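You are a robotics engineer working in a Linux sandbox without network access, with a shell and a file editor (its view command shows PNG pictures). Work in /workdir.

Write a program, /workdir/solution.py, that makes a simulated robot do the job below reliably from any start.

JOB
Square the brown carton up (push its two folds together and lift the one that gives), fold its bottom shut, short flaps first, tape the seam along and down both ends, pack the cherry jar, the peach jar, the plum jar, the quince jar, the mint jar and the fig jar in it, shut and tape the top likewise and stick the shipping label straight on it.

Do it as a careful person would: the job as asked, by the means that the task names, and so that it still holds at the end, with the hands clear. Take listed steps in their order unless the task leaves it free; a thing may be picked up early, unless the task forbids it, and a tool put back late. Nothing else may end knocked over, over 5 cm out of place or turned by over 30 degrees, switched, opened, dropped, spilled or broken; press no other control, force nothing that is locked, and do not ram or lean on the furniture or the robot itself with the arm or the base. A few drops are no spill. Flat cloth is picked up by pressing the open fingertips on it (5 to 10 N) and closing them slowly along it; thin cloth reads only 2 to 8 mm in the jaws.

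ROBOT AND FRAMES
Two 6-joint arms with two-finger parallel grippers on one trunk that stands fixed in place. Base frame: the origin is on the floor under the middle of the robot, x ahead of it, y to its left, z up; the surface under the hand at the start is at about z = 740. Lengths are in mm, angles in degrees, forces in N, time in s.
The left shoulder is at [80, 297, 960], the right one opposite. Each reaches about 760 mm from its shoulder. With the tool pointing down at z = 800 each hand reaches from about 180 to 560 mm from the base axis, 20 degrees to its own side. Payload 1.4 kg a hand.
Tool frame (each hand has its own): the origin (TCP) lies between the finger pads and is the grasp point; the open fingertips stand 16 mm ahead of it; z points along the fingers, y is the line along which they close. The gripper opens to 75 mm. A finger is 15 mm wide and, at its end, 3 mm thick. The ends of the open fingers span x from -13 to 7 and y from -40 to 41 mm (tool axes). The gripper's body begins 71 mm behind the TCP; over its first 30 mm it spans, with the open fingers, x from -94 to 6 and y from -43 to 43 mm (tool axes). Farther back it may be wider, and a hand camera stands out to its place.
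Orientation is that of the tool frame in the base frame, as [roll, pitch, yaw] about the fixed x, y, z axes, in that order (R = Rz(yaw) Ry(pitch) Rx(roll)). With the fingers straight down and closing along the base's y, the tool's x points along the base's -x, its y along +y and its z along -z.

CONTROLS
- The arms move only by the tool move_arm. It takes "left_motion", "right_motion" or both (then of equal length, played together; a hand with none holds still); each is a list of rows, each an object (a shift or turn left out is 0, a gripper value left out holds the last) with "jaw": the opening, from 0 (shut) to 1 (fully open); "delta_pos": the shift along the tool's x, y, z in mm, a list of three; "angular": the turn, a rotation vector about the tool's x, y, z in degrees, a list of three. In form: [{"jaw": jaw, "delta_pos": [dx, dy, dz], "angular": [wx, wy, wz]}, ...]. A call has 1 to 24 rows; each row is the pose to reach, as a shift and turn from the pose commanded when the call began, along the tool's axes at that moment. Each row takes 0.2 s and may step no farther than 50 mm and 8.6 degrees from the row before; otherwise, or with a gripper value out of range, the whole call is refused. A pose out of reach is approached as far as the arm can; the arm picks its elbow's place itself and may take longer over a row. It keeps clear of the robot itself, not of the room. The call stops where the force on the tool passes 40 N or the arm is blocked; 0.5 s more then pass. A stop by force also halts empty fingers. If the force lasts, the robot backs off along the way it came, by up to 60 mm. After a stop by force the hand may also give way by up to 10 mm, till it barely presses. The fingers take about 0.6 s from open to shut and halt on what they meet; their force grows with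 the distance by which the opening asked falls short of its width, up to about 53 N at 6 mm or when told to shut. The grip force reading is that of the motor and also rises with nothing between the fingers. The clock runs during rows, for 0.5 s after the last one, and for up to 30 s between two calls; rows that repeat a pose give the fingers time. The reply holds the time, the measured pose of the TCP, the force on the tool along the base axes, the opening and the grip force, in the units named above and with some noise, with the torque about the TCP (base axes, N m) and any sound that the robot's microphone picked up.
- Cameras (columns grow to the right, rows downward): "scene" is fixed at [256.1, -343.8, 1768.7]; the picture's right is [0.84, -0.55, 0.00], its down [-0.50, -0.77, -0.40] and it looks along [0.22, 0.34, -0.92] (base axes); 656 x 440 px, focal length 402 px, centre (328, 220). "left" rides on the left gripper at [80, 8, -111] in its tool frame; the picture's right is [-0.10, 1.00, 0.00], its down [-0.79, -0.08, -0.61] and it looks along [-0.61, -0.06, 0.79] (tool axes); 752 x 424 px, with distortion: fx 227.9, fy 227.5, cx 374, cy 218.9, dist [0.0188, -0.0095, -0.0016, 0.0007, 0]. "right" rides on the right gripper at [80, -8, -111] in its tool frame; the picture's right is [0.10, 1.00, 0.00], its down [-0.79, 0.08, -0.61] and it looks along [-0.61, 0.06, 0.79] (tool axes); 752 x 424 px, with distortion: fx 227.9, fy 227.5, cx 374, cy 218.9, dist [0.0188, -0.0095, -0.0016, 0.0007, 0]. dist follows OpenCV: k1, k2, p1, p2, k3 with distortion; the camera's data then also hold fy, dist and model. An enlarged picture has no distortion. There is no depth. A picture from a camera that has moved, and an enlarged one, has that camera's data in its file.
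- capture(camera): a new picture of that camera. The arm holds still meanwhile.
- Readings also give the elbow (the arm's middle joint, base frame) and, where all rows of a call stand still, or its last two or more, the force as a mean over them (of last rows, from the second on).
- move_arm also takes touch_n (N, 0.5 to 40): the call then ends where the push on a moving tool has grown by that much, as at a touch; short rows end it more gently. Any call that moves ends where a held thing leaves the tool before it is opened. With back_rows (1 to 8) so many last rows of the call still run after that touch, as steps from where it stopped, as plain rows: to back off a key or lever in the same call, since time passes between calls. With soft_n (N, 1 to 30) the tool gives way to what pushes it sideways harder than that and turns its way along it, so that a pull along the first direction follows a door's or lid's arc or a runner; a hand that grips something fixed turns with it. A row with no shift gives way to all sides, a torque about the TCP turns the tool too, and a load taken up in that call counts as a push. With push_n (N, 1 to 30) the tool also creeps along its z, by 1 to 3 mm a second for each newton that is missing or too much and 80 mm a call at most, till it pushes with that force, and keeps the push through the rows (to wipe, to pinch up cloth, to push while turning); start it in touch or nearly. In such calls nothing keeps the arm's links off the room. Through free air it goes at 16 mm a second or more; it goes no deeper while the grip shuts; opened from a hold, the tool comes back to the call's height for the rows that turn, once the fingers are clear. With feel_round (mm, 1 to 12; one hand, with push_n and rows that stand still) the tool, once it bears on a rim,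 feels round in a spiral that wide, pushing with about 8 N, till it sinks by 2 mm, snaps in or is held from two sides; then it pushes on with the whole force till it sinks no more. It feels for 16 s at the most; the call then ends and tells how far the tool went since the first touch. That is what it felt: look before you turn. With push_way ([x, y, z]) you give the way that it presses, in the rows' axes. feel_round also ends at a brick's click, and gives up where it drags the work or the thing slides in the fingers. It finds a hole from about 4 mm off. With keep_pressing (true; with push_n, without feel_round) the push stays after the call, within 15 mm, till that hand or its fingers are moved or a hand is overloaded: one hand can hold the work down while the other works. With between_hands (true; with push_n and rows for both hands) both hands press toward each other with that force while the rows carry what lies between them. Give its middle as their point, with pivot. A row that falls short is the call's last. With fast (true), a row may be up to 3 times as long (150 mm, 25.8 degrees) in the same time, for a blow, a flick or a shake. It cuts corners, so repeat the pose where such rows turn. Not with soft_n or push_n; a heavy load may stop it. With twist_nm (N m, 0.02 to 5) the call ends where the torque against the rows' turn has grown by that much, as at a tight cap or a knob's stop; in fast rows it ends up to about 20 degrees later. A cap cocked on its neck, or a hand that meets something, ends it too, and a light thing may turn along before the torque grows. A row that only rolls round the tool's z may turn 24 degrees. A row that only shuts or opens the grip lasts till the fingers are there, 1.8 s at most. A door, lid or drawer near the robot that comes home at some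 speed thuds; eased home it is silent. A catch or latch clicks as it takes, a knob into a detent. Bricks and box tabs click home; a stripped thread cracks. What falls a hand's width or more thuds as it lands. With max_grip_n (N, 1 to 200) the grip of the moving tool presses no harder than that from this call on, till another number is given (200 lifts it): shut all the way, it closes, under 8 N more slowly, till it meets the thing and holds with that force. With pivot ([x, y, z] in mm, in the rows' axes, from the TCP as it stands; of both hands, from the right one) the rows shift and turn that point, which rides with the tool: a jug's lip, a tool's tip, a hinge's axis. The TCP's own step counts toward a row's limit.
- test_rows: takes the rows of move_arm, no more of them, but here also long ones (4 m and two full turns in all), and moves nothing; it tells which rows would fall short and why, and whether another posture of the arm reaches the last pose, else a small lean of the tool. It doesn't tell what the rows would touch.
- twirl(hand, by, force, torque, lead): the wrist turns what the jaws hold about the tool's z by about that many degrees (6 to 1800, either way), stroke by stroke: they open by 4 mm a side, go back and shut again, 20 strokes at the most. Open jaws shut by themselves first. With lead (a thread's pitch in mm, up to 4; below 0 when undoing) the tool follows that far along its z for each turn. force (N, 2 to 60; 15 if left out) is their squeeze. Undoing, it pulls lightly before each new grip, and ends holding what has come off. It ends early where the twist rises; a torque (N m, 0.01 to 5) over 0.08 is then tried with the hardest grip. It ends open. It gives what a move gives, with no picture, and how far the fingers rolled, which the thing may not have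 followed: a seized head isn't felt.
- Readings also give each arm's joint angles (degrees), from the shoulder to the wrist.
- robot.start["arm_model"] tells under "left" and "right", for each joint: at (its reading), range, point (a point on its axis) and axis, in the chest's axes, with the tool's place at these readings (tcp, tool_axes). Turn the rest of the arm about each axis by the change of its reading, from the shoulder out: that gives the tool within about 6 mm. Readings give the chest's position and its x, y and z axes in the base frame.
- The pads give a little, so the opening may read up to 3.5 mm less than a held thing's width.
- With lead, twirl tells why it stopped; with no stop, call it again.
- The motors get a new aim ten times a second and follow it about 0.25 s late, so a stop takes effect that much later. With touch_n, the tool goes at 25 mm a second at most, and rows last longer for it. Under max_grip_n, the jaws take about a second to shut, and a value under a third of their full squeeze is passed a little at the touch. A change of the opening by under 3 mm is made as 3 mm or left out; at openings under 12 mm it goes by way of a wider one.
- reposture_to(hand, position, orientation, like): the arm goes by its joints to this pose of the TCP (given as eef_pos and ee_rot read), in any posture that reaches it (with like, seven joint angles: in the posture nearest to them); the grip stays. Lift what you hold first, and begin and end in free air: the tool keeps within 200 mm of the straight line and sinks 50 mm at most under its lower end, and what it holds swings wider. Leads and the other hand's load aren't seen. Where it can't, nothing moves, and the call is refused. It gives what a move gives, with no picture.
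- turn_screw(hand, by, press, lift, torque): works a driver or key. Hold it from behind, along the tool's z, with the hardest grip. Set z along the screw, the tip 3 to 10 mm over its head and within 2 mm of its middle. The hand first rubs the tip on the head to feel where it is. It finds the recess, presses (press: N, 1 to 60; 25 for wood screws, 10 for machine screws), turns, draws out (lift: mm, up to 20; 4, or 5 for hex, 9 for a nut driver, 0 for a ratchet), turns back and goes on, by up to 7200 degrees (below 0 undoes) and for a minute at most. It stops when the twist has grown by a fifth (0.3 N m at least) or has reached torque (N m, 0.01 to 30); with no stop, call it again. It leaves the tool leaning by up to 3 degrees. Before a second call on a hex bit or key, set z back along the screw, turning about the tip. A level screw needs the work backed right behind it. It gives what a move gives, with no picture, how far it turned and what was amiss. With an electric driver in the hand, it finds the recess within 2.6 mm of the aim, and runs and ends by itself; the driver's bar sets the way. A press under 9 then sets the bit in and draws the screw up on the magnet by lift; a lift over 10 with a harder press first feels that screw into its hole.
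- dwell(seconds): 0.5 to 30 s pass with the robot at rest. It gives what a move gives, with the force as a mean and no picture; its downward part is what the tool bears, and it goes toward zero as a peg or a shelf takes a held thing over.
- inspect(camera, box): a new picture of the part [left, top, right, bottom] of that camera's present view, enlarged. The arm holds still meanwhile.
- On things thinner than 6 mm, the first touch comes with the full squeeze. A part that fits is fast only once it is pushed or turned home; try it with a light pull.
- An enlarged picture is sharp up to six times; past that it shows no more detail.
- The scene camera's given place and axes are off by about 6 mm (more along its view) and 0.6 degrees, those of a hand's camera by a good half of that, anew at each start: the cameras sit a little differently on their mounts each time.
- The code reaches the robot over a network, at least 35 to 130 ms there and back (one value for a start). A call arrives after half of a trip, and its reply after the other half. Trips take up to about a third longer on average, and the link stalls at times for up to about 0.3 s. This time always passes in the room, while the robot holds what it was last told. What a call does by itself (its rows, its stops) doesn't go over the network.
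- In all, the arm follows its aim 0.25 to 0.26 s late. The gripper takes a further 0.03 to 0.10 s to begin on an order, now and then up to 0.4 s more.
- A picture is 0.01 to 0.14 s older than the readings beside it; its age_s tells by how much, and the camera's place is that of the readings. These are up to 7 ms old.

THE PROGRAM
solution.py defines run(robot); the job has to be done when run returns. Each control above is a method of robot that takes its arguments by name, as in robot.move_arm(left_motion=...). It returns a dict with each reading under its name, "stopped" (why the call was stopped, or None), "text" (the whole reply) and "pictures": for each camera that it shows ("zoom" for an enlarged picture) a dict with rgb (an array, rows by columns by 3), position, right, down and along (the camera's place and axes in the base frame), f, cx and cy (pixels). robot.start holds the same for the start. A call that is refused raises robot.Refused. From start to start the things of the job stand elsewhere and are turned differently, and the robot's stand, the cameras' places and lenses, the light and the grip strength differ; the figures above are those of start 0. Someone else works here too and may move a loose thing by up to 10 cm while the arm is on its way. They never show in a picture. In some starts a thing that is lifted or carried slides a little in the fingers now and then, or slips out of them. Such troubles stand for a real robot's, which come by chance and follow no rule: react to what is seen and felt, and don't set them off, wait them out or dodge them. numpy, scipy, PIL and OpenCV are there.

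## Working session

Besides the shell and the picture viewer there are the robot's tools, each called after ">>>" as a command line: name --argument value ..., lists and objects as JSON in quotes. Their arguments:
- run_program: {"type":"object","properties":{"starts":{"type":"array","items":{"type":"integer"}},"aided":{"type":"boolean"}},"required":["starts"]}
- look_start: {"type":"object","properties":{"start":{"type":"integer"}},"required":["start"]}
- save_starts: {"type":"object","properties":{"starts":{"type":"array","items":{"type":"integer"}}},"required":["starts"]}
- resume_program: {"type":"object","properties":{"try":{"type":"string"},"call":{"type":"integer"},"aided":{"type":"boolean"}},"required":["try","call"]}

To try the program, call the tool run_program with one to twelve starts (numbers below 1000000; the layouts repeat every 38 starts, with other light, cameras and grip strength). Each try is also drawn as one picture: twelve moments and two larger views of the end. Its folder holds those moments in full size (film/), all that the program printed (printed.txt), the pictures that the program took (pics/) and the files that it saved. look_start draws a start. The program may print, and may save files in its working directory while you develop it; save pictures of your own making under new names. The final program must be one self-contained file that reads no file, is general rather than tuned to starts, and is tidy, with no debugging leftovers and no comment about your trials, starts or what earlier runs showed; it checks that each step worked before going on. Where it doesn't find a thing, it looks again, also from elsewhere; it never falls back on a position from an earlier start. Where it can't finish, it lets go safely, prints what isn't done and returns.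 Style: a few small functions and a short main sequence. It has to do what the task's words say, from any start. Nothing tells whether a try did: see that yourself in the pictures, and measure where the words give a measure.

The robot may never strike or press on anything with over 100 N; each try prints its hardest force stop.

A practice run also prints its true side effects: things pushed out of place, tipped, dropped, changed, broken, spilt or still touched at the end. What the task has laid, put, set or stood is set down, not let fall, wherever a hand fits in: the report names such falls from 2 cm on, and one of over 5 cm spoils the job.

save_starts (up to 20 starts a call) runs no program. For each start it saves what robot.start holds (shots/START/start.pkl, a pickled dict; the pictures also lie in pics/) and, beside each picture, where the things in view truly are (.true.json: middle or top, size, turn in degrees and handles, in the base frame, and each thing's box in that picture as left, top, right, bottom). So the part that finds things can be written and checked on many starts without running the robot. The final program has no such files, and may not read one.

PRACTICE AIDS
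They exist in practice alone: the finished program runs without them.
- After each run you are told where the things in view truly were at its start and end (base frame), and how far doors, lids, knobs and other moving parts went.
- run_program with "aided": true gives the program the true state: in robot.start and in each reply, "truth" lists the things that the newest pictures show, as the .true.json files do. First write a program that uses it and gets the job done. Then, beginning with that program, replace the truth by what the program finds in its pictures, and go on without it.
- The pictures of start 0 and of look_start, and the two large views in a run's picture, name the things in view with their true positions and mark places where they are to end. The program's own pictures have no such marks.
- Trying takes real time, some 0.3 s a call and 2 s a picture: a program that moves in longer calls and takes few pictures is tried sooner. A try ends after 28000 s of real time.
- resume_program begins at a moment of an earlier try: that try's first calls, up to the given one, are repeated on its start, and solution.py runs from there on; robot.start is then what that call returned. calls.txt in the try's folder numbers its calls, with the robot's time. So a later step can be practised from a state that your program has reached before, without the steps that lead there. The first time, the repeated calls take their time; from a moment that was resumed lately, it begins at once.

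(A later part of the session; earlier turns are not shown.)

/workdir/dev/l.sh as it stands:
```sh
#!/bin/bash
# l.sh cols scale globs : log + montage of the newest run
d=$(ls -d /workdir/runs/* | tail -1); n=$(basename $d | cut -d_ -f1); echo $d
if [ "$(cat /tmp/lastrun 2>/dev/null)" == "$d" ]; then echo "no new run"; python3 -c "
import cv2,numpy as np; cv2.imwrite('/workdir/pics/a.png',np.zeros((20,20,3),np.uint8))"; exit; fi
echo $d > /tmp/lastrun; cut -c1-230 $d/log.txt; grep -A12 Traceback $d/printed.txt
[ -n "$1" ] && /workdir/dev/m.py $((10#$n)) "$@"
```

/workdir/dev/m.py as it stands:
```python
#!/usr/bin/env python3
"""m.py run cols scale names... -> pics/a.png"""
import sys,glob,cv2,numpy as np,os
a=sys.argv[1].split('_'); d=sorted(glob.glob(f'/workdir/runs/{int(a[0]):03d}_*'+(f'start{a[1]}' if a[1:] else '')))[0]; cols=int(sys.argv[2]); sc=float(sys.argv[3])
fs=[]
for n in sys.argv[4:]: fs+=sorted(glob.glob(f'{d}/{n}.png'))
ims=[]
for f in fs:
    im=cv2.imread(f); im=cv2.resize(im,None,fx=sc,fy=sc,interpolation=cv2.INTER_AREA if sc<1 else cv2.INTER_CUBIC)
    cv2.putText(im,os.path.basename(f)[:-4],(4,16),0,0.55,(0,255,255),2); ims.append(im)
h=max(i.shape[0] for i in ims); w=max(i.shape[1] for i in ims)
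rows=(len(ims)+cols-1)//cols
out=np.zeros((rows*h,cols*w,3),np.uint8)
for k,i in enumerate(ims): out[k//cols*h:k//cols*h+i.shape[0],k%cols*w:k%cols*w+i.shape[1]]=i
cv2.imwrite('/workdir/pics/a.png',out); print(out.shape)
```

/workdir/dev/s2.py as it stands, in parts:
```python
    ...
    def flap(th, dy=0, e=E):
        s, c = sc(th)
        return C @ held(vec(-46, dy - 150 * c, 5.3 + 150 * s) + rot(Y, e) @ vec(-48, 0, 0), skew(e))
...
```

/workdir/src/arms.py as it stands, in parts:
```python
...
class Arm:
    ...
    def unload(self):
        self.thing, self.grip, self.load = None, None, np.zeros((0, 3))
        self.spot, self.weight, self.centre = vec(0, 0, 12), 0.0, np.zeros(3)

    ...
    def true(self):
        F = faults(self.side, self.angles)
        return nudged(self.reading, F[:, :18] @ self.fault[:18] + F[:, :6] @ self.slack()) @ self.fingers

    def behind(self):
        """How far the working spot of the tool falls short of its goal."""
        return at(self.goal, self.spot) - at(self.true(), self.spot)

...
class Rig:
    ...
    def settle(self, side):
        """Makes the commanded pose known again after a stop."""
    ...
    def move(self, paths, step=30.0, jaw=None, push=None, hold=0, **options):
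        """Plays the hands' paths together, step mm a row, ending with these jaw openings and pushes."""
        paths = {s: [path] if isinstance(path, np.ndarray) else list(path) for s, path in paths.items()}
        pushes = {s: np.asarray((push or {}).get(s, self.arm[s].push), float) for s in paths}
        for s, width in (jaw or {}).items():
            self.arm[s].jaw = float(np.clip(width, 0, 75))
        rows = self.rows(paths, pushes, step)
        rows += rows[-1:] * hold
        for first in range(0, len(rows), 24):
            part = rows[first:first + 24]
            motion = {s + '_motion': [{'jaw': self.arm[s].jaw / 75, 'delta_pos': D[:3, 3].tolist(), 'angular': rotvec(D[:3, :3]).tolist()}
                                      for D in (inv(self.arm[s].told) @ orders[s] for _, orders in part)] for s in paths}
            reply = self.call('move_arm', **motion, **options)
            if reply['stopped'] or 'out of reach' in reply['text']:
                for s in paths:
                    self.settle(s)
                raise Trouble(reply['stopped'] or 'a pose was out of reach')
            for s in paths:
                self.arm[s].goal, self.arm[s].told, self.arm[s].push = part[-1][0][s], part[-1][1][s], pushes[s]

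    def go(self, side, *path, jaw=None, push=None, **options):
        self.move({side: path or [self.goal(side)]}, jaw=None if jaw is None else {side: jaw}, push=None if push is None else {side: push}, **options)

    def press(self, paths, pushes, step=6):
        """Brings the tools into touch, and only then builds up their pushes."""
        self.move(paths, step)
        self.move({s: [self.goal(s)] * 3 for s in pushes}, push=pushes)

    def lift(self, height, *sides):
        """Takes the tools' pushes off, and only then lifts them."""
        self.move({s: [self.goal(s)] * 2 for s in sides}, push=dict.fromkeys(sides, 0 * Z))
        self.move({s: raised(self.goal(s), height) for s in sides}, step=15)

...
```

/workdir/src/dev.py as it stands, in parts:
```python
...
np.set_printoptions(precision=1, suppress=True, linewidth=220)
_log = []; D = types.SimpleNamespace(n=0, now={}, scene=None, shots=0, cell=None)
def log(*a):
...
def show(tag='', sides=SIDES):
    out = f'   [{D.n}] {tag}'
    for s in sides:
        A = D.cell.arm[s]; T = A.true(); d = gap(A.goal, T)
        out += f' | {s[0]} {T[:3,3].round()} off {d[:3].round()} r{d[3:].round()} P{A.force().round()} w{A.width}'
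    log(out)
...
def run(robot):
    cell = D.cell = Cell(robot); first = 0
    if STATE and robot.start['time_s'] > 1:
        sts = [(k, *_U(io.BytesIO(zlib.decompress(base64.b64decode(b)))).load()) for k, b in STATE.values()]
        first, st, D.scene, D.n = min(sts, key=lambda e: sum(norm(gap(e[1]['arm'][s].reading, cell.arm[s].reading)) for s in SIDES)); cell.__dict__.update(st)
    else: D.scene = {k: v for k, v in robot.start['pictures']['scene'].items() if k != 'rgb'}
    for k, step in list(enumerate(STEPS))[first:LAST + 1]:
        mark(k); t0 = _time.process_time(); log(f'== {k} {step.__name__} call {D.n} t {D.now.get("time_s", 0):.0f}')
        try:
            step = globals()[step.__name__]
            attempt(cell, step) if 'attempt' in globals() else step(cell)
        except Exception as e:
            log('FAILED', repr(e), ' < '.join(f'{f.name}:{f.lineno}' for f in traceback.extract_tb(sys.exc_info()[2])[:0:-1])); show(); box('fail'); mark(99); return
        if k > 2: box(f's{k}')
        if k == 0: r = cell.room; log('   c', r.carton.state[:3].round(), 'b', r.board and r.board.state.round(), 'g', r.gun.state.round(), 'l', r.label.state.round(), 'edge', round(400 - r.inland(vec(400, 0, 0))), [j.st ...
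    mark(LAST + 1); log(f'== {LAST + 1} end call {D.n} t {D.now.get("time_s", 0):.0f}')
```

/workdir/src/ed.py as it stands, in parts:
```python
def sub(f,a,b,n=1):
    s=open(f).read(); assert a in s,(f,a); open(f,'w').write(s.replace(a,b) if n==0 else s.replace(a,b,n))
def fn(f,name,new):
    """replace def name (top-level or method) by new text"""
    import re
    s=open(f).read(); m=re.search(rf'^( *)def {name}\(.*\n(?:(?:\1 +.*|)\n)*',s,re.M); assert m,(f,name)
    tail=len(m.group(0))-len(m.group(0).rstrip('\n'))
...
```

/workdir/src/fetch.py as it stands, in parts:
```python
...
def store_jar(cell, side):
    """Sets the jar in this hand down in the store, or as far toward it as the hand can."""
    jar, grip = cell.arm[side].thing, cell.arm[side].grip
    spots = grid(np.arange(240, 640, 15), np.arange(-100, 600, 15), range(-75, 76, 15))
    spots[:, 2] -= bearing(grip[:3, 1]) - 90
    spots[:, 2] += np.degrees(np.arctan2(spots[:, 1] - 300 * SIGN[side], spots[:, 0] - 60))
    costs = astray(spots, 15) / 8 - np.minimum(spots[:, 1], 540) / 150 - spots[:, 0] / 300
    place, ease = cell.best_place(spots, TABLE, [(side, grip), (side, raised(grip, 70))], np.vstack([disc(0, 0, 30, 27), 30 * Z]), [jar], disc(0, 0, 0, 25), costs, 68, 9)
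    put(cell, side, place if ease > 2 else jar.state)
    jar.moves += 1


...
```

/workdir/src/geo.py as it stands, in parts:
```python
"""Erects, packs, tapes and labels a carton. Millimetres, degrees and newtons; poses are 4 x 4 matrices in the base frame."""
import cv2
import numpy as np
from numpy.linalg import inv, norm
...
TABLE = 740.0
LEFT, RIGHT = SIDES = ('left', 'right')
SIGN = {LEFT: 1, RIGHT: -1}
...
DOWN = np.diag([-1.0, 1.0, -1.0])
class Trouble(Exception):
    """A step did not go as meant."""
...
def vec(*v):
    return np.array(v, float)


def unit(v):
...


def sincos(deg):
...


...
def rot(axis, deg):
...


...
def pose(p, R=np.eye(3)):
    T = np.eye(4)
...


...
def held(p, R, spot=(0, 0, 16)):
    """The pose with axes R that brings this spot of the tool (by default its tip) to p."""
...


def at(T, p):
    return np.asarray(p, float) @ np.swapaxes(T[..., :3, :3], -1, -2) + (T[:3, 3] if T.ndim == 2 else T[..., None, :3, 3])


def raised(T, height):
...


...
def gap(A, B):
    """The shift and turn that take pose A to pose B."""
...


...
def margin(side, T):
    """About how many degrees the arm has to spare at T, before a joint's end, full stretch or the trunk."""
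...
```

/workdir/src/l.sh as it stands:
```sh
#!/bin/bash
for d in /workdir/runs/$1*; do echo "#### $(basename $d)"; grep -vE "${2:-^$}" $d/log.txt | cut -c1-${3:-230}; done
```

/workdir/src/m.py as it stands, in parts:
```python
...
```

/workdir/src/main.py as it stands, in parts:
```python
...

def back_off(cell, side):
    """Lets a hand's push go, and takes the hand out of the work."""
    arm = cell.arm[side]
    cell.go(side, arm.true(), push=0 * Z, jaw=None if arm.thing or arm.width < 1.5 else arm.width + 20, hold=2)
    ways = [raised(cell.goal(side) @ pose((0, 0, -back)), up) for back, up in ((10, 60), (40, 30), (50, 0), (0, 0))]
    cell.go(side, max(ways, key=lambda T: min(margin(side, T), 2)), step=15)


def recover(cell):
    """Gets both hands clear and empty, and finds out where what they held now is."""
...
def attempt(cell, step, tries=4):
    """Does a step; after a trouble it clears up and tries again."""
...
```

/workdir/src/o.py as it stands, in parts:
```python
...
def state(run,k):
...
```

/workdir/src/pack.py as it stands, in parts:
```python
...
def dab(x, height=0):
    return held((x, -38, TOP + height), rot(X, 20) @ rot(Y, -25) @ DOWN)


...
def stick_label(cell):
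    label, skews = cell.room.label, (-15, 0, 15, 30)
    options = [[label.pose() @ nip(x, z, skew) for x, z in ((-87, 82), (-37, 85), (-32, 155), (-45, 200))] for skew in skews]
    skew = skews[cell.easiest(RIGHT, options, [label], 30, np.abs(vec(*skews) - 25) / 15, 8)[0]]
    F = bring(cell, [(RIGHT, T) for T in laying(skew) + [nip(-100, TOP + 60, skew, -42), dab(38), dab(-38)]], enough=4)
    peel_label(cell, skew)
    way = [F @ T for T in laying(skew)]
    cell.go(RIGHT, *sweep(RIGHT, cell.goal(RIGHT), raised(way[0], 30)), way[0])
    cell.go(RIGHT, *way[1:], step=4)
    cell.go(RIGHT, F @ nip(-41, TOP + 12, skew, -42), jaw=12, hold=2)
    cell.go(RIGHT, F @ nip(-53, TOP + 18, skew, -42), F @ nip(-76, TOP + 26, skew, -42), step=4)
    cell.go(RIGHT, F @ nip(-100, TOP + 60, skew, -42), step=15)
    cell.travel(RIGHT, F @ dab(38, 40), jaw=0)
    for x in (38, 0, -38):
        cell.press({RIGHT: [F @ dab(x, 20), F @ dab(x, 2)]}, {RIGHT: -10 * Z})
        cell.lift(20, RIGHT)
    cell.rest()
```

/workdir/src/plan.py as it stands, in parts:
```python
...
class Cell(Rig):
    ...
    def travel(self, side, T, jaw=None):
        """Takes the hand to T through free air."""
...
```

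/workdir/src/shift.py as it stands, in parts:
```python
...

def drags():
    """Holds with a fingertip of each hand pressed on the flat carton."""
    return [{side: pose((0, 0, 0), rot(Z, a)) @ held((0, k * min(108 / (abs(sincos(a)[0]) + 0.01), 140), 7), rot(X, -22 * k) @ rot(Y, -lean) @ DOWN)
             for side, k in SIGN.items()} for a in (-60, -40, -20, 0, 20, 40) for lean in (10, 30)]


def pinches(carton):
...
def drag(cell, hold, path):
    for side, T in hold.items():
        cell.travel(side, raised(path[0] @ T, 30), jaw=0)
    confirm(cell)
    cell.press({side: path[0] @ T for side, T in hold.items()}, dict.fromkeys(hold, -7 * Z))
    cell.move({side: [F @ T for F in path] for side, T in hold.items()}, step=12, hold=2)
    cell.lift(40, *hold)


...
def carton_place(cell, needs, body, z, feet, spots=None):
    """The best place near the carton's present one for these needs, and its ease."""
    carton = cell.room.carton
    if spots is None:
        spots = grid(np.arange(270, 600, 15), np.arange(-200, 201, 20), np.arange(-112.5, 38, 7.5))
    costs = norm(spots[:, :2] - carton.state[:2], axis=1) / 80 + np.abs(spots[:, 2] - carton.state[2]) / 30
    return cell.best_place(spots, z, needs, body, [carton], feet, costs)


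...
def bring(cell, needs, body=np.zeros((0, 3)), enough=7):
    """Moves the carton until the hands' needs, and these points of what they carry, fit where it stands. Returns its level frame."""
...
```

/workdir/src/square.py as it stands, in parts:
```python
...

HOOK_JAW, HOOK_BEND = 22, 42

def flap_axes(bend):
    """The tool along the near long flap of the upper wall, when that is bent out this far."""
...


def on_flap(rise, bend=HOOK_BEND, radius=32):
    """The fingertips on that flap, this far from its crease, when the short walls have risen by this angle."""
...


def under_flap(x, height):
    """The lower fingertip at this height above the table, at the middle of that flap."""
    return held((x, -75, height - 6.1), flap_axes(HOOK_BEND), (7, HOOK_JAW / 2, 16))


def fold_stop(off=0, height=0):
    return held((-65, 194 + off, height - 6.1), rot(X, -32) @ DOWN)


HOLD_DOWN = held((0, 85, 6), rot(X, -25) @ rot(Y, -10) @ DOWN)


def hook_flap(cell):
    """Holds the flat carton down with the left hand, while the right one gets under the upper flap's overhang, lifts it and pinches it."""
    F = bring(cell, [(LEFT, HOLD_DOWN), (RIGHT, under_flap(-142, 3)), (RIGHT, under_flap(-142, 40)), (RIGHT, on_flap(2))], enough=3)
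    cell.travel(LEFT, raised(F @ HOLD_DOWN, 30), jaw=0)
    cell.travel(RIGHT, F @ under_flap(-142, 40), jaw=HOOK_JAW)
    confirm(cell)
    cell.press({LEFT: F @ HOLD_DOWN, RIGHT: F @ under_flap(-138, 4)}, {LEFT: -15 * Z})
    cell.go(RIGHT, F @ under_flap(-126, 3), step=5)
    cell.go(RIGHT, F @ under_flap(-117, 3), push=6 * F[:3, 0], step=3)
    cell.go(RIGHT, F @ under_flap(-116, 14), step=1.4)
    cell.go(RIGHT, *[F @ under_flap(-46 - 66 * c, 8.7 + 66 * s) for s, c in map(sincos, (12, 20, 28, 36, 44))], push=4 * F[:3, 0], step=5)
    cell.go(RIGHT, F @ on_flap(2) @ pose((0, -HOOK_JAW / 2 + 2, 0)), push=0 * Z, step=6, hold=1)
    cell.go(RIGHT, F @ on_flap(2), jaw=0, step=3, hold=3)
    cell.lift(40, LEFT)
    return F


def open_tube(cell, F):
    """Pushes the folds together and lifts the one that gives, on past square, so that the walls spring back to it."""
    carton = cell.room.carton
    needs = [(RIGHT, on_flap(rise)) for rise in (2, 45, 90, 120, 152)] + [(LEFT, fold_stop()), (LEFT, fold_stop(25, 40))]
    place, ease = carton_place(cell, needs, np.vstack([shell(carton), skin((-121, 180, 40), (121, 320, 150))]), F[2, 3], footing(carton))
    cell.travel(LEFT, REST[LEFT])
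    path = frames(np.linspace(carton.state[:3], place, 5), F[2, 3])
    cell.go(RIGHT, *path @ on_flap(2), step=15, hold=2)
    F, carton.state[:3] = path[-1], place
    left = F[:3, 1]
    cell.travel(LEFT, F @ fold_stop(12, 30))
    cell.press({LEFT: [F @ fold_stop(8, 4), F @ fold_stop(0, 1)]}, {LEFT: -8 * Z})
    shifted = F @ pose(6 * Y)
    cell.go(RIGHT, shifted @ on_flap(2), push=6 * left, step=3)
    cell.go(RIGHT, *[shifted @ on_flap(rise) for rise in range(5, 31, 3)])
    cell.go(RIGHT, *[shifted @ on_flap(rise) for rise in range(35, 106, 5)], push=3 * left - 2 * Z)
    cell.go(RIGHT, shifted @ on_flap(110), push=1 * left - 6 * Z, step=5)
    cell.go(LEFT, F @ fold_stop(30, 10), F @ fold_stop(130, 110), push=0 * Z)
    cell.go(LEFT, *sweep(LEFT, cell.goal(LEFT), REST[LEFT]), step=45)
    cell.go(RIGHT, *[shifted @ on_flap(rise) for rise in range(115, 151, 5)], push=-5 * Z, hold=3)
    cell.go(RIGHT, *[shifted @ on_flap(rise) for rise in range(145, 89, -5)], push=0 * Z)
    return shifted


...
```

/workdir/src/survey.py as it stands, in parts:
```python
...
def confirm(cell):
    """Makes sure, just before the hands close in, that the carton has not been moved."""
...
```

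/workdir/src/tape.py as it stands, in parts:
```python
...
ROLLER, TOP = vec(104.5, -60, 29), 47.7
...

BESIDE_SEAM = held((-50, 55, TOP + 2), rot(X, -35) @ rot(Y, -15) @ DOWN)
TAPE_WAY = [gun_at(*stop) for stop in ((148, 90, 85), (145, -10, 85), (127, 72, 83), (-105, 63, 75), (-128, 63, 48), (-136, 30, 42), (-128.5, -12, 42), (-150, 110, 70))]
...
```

```bash
cd /workdir/src; python3 - <<'E'
from ed import *
sub('arms.py','''            if reply['stopped'] or 'out of reach' in reply['text']:
                for s in paths:
                    self.settle(s)
                raise Trouble(reply['stopped'] or 'a pose was out of reach')
            for s in paths:
                self.arm[s].goal, self.arm[s].told, self.arm[s].push = part[-1][0][s], part[-1][1][s], pushes[s]
''','''            for s in paths:
                self.arm[s].goal, self.arm[s].told, self.arm[s].push = part[-1][0][s], part[-1][1][s], pushes[s]
            self.check(reply)

    def check(self, reply):
        """A stop is a trouble, and so is a pose that a hand has stayed well short of."""
        short = [s for s in SIDES if f'{s} hand out of reach' in reply['text']]
        far = any(norm(self.arm[s].behind()) > 15 for s in short)
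        for s in SIDES if reply['stopped'] else short:
            self.settle(s)
        if reply['stopped'] or far:
            raise Trouble(reply['stopped'] or 'a pose was out of reach')
''')
sub('geo.py','''def at(T, p):''','''def touching(p, R):
    """The pose with axes R in which the shut fingertips just touch a level face at p."""
    return raised(held(p, R), 3 * abs(R[2, 1]) + max(-7 * R[2, 0], 11 * R[2, 0]))


def at(T, p):''')
fn('shift.py','drags','''
def drags():
    """Holds with a fingertip of each hand pressed on the flat carton."""
    return [{side: pose((0, 0, 0), rot(Z, a)) @ touching((0, k * min(108 / (abs(sincos(a)[0]) + 0.01), 130), 5 - k), rot(X, -22 * k) @ rot(Y, -lean) @ DOWN)
             for side, k in SIGN.items()} for a in (-80, -60, -40, -20, 0, 20, 40) for lean in (5, 22)]
''')
sub('shift.py','''dict.fromkeys(hold, -7 * Z))
''','''dict.fromkeys(hold, -7 * Z))
    cell.move({side: path[0] @ T for side, T in hold.items()}, push={side: 4 * unit((path[-1] @ T - path[0] @ T)[:3, 3] + 1e-6) - 7 * Z for side, T in hold.items()})
''')
sub('shift.py',"np.arange(-112.5, 38, 7.5)","np.arange(-112.5, 38, 7.5) + 60 * (carton.state[3] > 172)")
sub('square.py',"HOLD_DOWN = held((0, 85, 6),","HOLD_DOWN = touching((0, 85, 4),")
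sub('square.py',"return held((-65, 194 + off, height - 6.1),","return touching((-65, 194 + off, height - 6.1),")
sub('square.py',"F @ fold_stop(0, 1)","F @ fold_stop(0, 0)")
sub('tape.py',"held((-50, 55, TOP + 2),","touching((-50, 55, TOP),")
sub('pack.py',"return held((x, -38, TOP + height),","return touching((x, -38, TOP + height),")
sub('pack.py',"F @ dab(x, 2)","F @ dab(x)")
sub('fetch.py',"np.arange(-100, 600, 15)","np.arange(-100, 600 if side == LEFT else 140, 15)")
fn('square.py','under_flap','''
def under_flap(x, height):
    """The lower fingertip, with its lowest edge at this height above the table, at the middle of that flap."""
    return held((x, -75, height - 6.1), flap_axes(HOOK_BEND), HOOK_TIP)
''')
sub('square.py',"HOOK_JAW, HOOK_BEND = 22, 42","HOOK_JAW, HOOK_BEND, HOOK_TIP = 22, 42, vec(7, 14, 16)")
fn('square.py','hook_flap','''
def skim(cell, F):
    """Feels for the table with the lower fingertip, and slides that just above it to under the flap. Returns the frame as felt."""
    arm, rise = cell.arm[RIGHT], 0
    arm.spot = HOOK_TIP
    cell.go(RIGHT, F @ under_flap(-140, 8), step=12)
    for height in range(0, -12, -3):
        cell.go(RIGHT, F @ under_flap(-140, height), step=3)
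        if arm.behind()[2] < -3:
            break
    F = raised(F, at(arm.true(), HOOK_TIP)[2] - TABLE)
    for x in (-142, -137, -132, -127, -123, -119, -115):
        cell.go(RIGHT, F @ under_flap(x, 2.5 + rise), step=3)
        rise += 0.7 * (arm.behind()[2] - rise)
    arm.unload()
    return F


def hook_flap(cell):
    """Holds the flat carton down with the left hand, while the right one gets under the upper flap's overhang, lifts it and pinches it."""
    F = bring(cell, [(LEFT, HOLD_DOWN), (RIGHT, under_flap(-145, 0)), (RIGHT, under_flap(-145, 40)), (RIGHT, on_flap(2))], enough=4)
    cell.travel(LEFT, raised(F @ HOLD_DOWN, 30), jaw=0)
    cell.travel(RIGHT, F @ under_flap(-140, 40), jaw=HOOK_JAW)
    confirm(cell)
    cell.press({LEFT: F @ HOLD_DOWN}, {LEFT: -12 * Z})
    G = skim(cell, F)
    cell.go(RIGHT, G @ under_flap(-115, 15), step=3)
    cell.go(RIGHT, *[G @ under_flap(-48 - 66 * c, 6.5 + 66 * s) for s, c in map(sincos, (12, 20, 28, 36, 44))], step=5)
    cell.go(RIGHT, G @ on_flap(2) @ pose((0, -HOOK_JAW / 2 + 2, 0)), step=6, hold=1)
    cell.go(RIGHT, G @ on_flap(2), jaw=0, step=3, hold=3)
    cell.lift(40, LEFT)
    if cell.arm[RIGHT].width < 1:
        raise Trouble('the flap is not in the fingers')
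    return G
''')
fn('main.py','back_off','''
def back_off(cell, side):
    """Lets a hand's push go, and takes the hand out of the work."""
    arm = cell.arm[side]
    ways = [raised(arm.true() @ pose((0, 0, -back)), up) for back, up in ((10, 60), (40, 30), (50, 0), (0, 0))]
    with suppress(Trouble):
        cell.go(side, arm.true(), push=0 * Z, jaw=None if arm.thing or arm.width < 1 else arm.width + 20, hold=2)
        cell.go(side, max(ways, key=lambda T: min(margin(side, T), 2)), step=15)
''')
sub('geo.py',"import cv2\n","from contextlib import suppress\n\nimport cv2\n")
sub('dev.py',"            attempt(cell, step) if 'attempt' in globals() else step(cell)","            attempt(cell, step, TRIES)")
sub('dev.py',"_log = [];","TRIES = 4;")
sub('dev.py',"T = A.true(); d = gap(A.goal, T)","T = A.true(); d = gap(A.goal, T); d[:3] = -A.behind()")
sub('dev.py',"{T[:3,3].round()} off {d[:3].round()} r{d[3:].round()}","{at(T, A.spot).round()} off {d[:3].round()}")
E
echo "TRIES=1; WATCH=('skim','hook_flap','open_tube','stand_up','drag'); SNAP=WATCH[1:4]" > w.py; ./b.py 3 062_start9:3 x2.py w.py
```

```text
062_start9 ['== 3 square_up call 106']
1874 lines
```

>>> resume_program --try "062_start9" --call 106 --aided true

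```text
start 9: the program ran to its end; ended at 257 s after 18 calls; force stops 1, the hardest at 40 N; side effects: post carton left is still touched; picture: runs/063_start9/film.png
truly, at the start (base frame, mm): brown carton middle [508.0, 115.0, 742.0], turned -87.0 degrees; cherry jar middle [434.0, 298.0, 770.0], turned 159.0 degrees; brown carton inside top [468.0, 113.0, 818.0], turned -87.0 degrees; peach jar middle [330.0, 244.0, 770.0], turned -130.0 degrees; plum jar middle [525.0, 525.0, 770.0], turned -178.0 degrees; quince jar middle [695.0, 195.0, 770.0], turned 15.0 degrees; mint jar middle [350.0, 395.0, 770.0], turned -92.0 degrees; fig jar middle [594.0, 511.0, 770.0], turned -88.0 degrees; shipping label middle [552.0, -402.0, 815.0], turned -97.0 degrees; brown carton back bottom flap middle [433.0, -39.0, 751.0], turned to 0.0 degrees (shut 90.0, open 0.0); brown carton right bottom flap middle [439.0, -74.0, 744.0], turned to -0.0 degrees (shut 90.0, open 0.0); brown carton front bottom flap middle [424.0, 110.0, 742.0], turned to 0.0 degrees (shut 90.0, open 0.0); brown carton left bottom flap middle [426.0, 146.0, 748.0], turned to 0.0 degrees (shut 90.0, open 0.0); brown carton back wall middle [516.0, -35.0, 751.0], turned to 178.0 degrees (shut 90.0, open 0.0); brown carton left wall middle [506.0, 150.0, 748.0], turned to 2.0 degrees (shut 90.0, open 0.0); brown carton back top flap middle [600.0, -30.0, 751.0], turned to 0.0 degrees (shut 90.0, open 0.0)
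truly, at the end (base frame, mm): brown carton middle [508.0, 115.0, 742.0], turned -87.0 degrees; cherry jar middle [425.0, 338.0, 770.0], turned -133.0 degrees; brown carton inside top [468.0, 113.0, 818.0], turned -87.0 degrees; peach jar middle [470.0, 398.0, 770.0], turned -29.0 degrees; plum jar middle [350.0, 504.0, 770.0], turned 100.0 degrees; quince jar middle [407.0, 552.0, 770.0], turned 137.0 degrees; mint jar middle [350.0, 395.0, 770.0], turned -92.0 degrees; fig jar middle [457.0, 472.0, 770.0], turned -39.0 degrees; shipping label middle [552.0, -402.0, 815.0], turned -97.0 degrees; brown carton left wall middle [506.0, 150.0, 748.0], turned to 2.0 degrees (shut 90.0, open 0.0); brown carton back bottom flap middle [433.0, -39.0, 751.0], turned to 0.0 degrees (shut 90.0, open 0.0); brown carton right bottom flap middle [439.0, -74.0, 744.0], turned to -0.0 degrees (shut 90.0, open 0.0); brown carton left bottom flap middle [426.0, 145.0, 748.0], turned to 0.0 degrees (shut 90.0, open 0.0); brown carton left top flap middle [585.0, 155.0, 748.0], turned to 0.0 degrees (shut 90.0, open 0.0); brown carton front bottom flap middle [424.0, 110.0, 742.0], turned to 0.0 degrees (shut 90.0, open 0.0); brown carton front top flap middle [591.0, 120.0, 742.0], turned to 0.0 degrees (shut 90.0, open 0.0)
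truly, parts that move: brown carton back bottom flap turns from 90 (shut) to 0 (open) degrees: 0 at the start, 0 to 0 on the way, 0 at the end; brown carton right bottom flap turns from 90 (shut) to 0 (open) degrees: -0 at the start, -0 to -0 on the way, -0 at the end; brown carton front bottom flap turns from 90 (shut) to 0 (open) degrees: 0 at the start, 0 to 0 on the way, 0 at the end; brown carton left bottom flap turns from 90 (shut) to 0 (open) degrees: 0 at the start, 0 to 0 on the way, 0 at the end; brown carton back wall turns from 90 (shut) to 0 (open) degrees: 178 at the start, 178 to 178 on the way, 178 at the end; brown carton left wall turns from 90 (shut) to 0 (open) degrees: 2 at the start, 2 to 2 on the way, 2 at the end; brown carton back top flap turns from 90 (shut) to 0 (open) degrees: 0 at the start, 0 to 0 on the way, 0 at the end; brown carton left top flap turns from 90 (shut) to 0 (open) degrees: 0 at the start, 0 to 0 on the way, 0 at the end
```

```bash
cd /workdir/src; ./l.sh 063 ; ./m.py 5 .45 '063*/m*'
```

```text
#### 063_start9
== 3 square_up call 106 t 0
 at [512 44 3] ease 18
 [112] hook_f:1362 | l [507 127 758] off [1 -3 2] P[1 -2 -4] w0.0
 [114] hook_f:1362 | l [510 127 754] off [3 -3 -2] P[-0 -1 -11] w0.0
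 [115] skim:1343 | r [377 -41 748] off [0 -2 -0] P[1 0 1] w22.0
 [116] skim:1345 | r [378 -40 743] off [1 -1 3] P[4 2 -3] w22.0
 [117] skim:1350 | r [378 -44 748] off [3 -4 2] P[-3 -1 2] w22.0
 [118] skim:1350 | r [379 -42 744] off [-0 -3 0] P[7 3 -8] w22.0
 [119] skim:1350 | r [382 -40 744] off [-3 -1 -0] P[15 4 -15] w22.0
 [120] STOP stopped in row 2 (right hand): the force on the tool passed its limit at 40 N (the re []
TROUBLE 1 stopped in row 2 (right hand): the force on the to check:320 < skim:1350 < hook_flap:1363 < square_up:1421
 [122] | l [509 127 755] off [1 1 1] P[0 -1 -1] w0.0 | r [383 -38 744] off [-0 0 0] P[1 0 -1] w22.0
 [123] tr1 est [512 44 3 178 0 0 0 0] bbf:0 fbf:0 ftf:0 lbf:0 ltf:0 lw:2 rbf:-0
FAILED Trouble('square_up') attempt:1748
 [123] | l [509 127 755] off [1 1 1] P[0 -1 -1] w0.0 | r [383 -38 744] off [-0 0 0] P[1 0 -1] w22.0
 [124] fail est [512 44 3 178 0 0 0 0] bbf:0 fbf:0 ftf:0 lbf:0 ltf:0 lw:2 rbf:-0
```

View /workdir/pics/a.png

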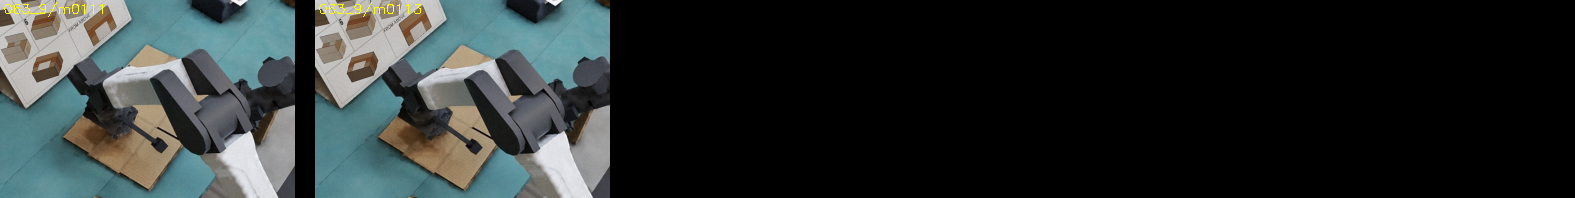

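```bash
cd /workdir/src; wc -l *.py
```

```text
   161 arms.py
    14 b.py
     7 cache.py
   102 dev.py
     8 ed.py
   122 fetch.py
   122 fold.py
   183 geo.py
     9 m.py
    52 main.py
    29 o.py
    44 off.py
    88 pack.py
   139 plan.py
   113 room.py
   153 shift.py
   195 sight.py
   115 square.py
   105 survey.py
     6 t.py
    34 t1.py
    20 t10.py
     8 t11.py
    15 t12.py
    26 t13.py
    25 t14.py
    12 t15.py
    11 t16.py
     9 t17.py
    30 t18.py
    17 t19.py
     4 t2.py
     5 t20.py
     6 t3.py
    26 t4.py
    20 t5.py
    11 t6.py
    28 t7.py
    55 t8.py
    20 t9.py
    70 tape.py
   136 things.py
     1 w.py
    22 x1.py
    14 x2.py
    10 x3.py
  2402 total
```

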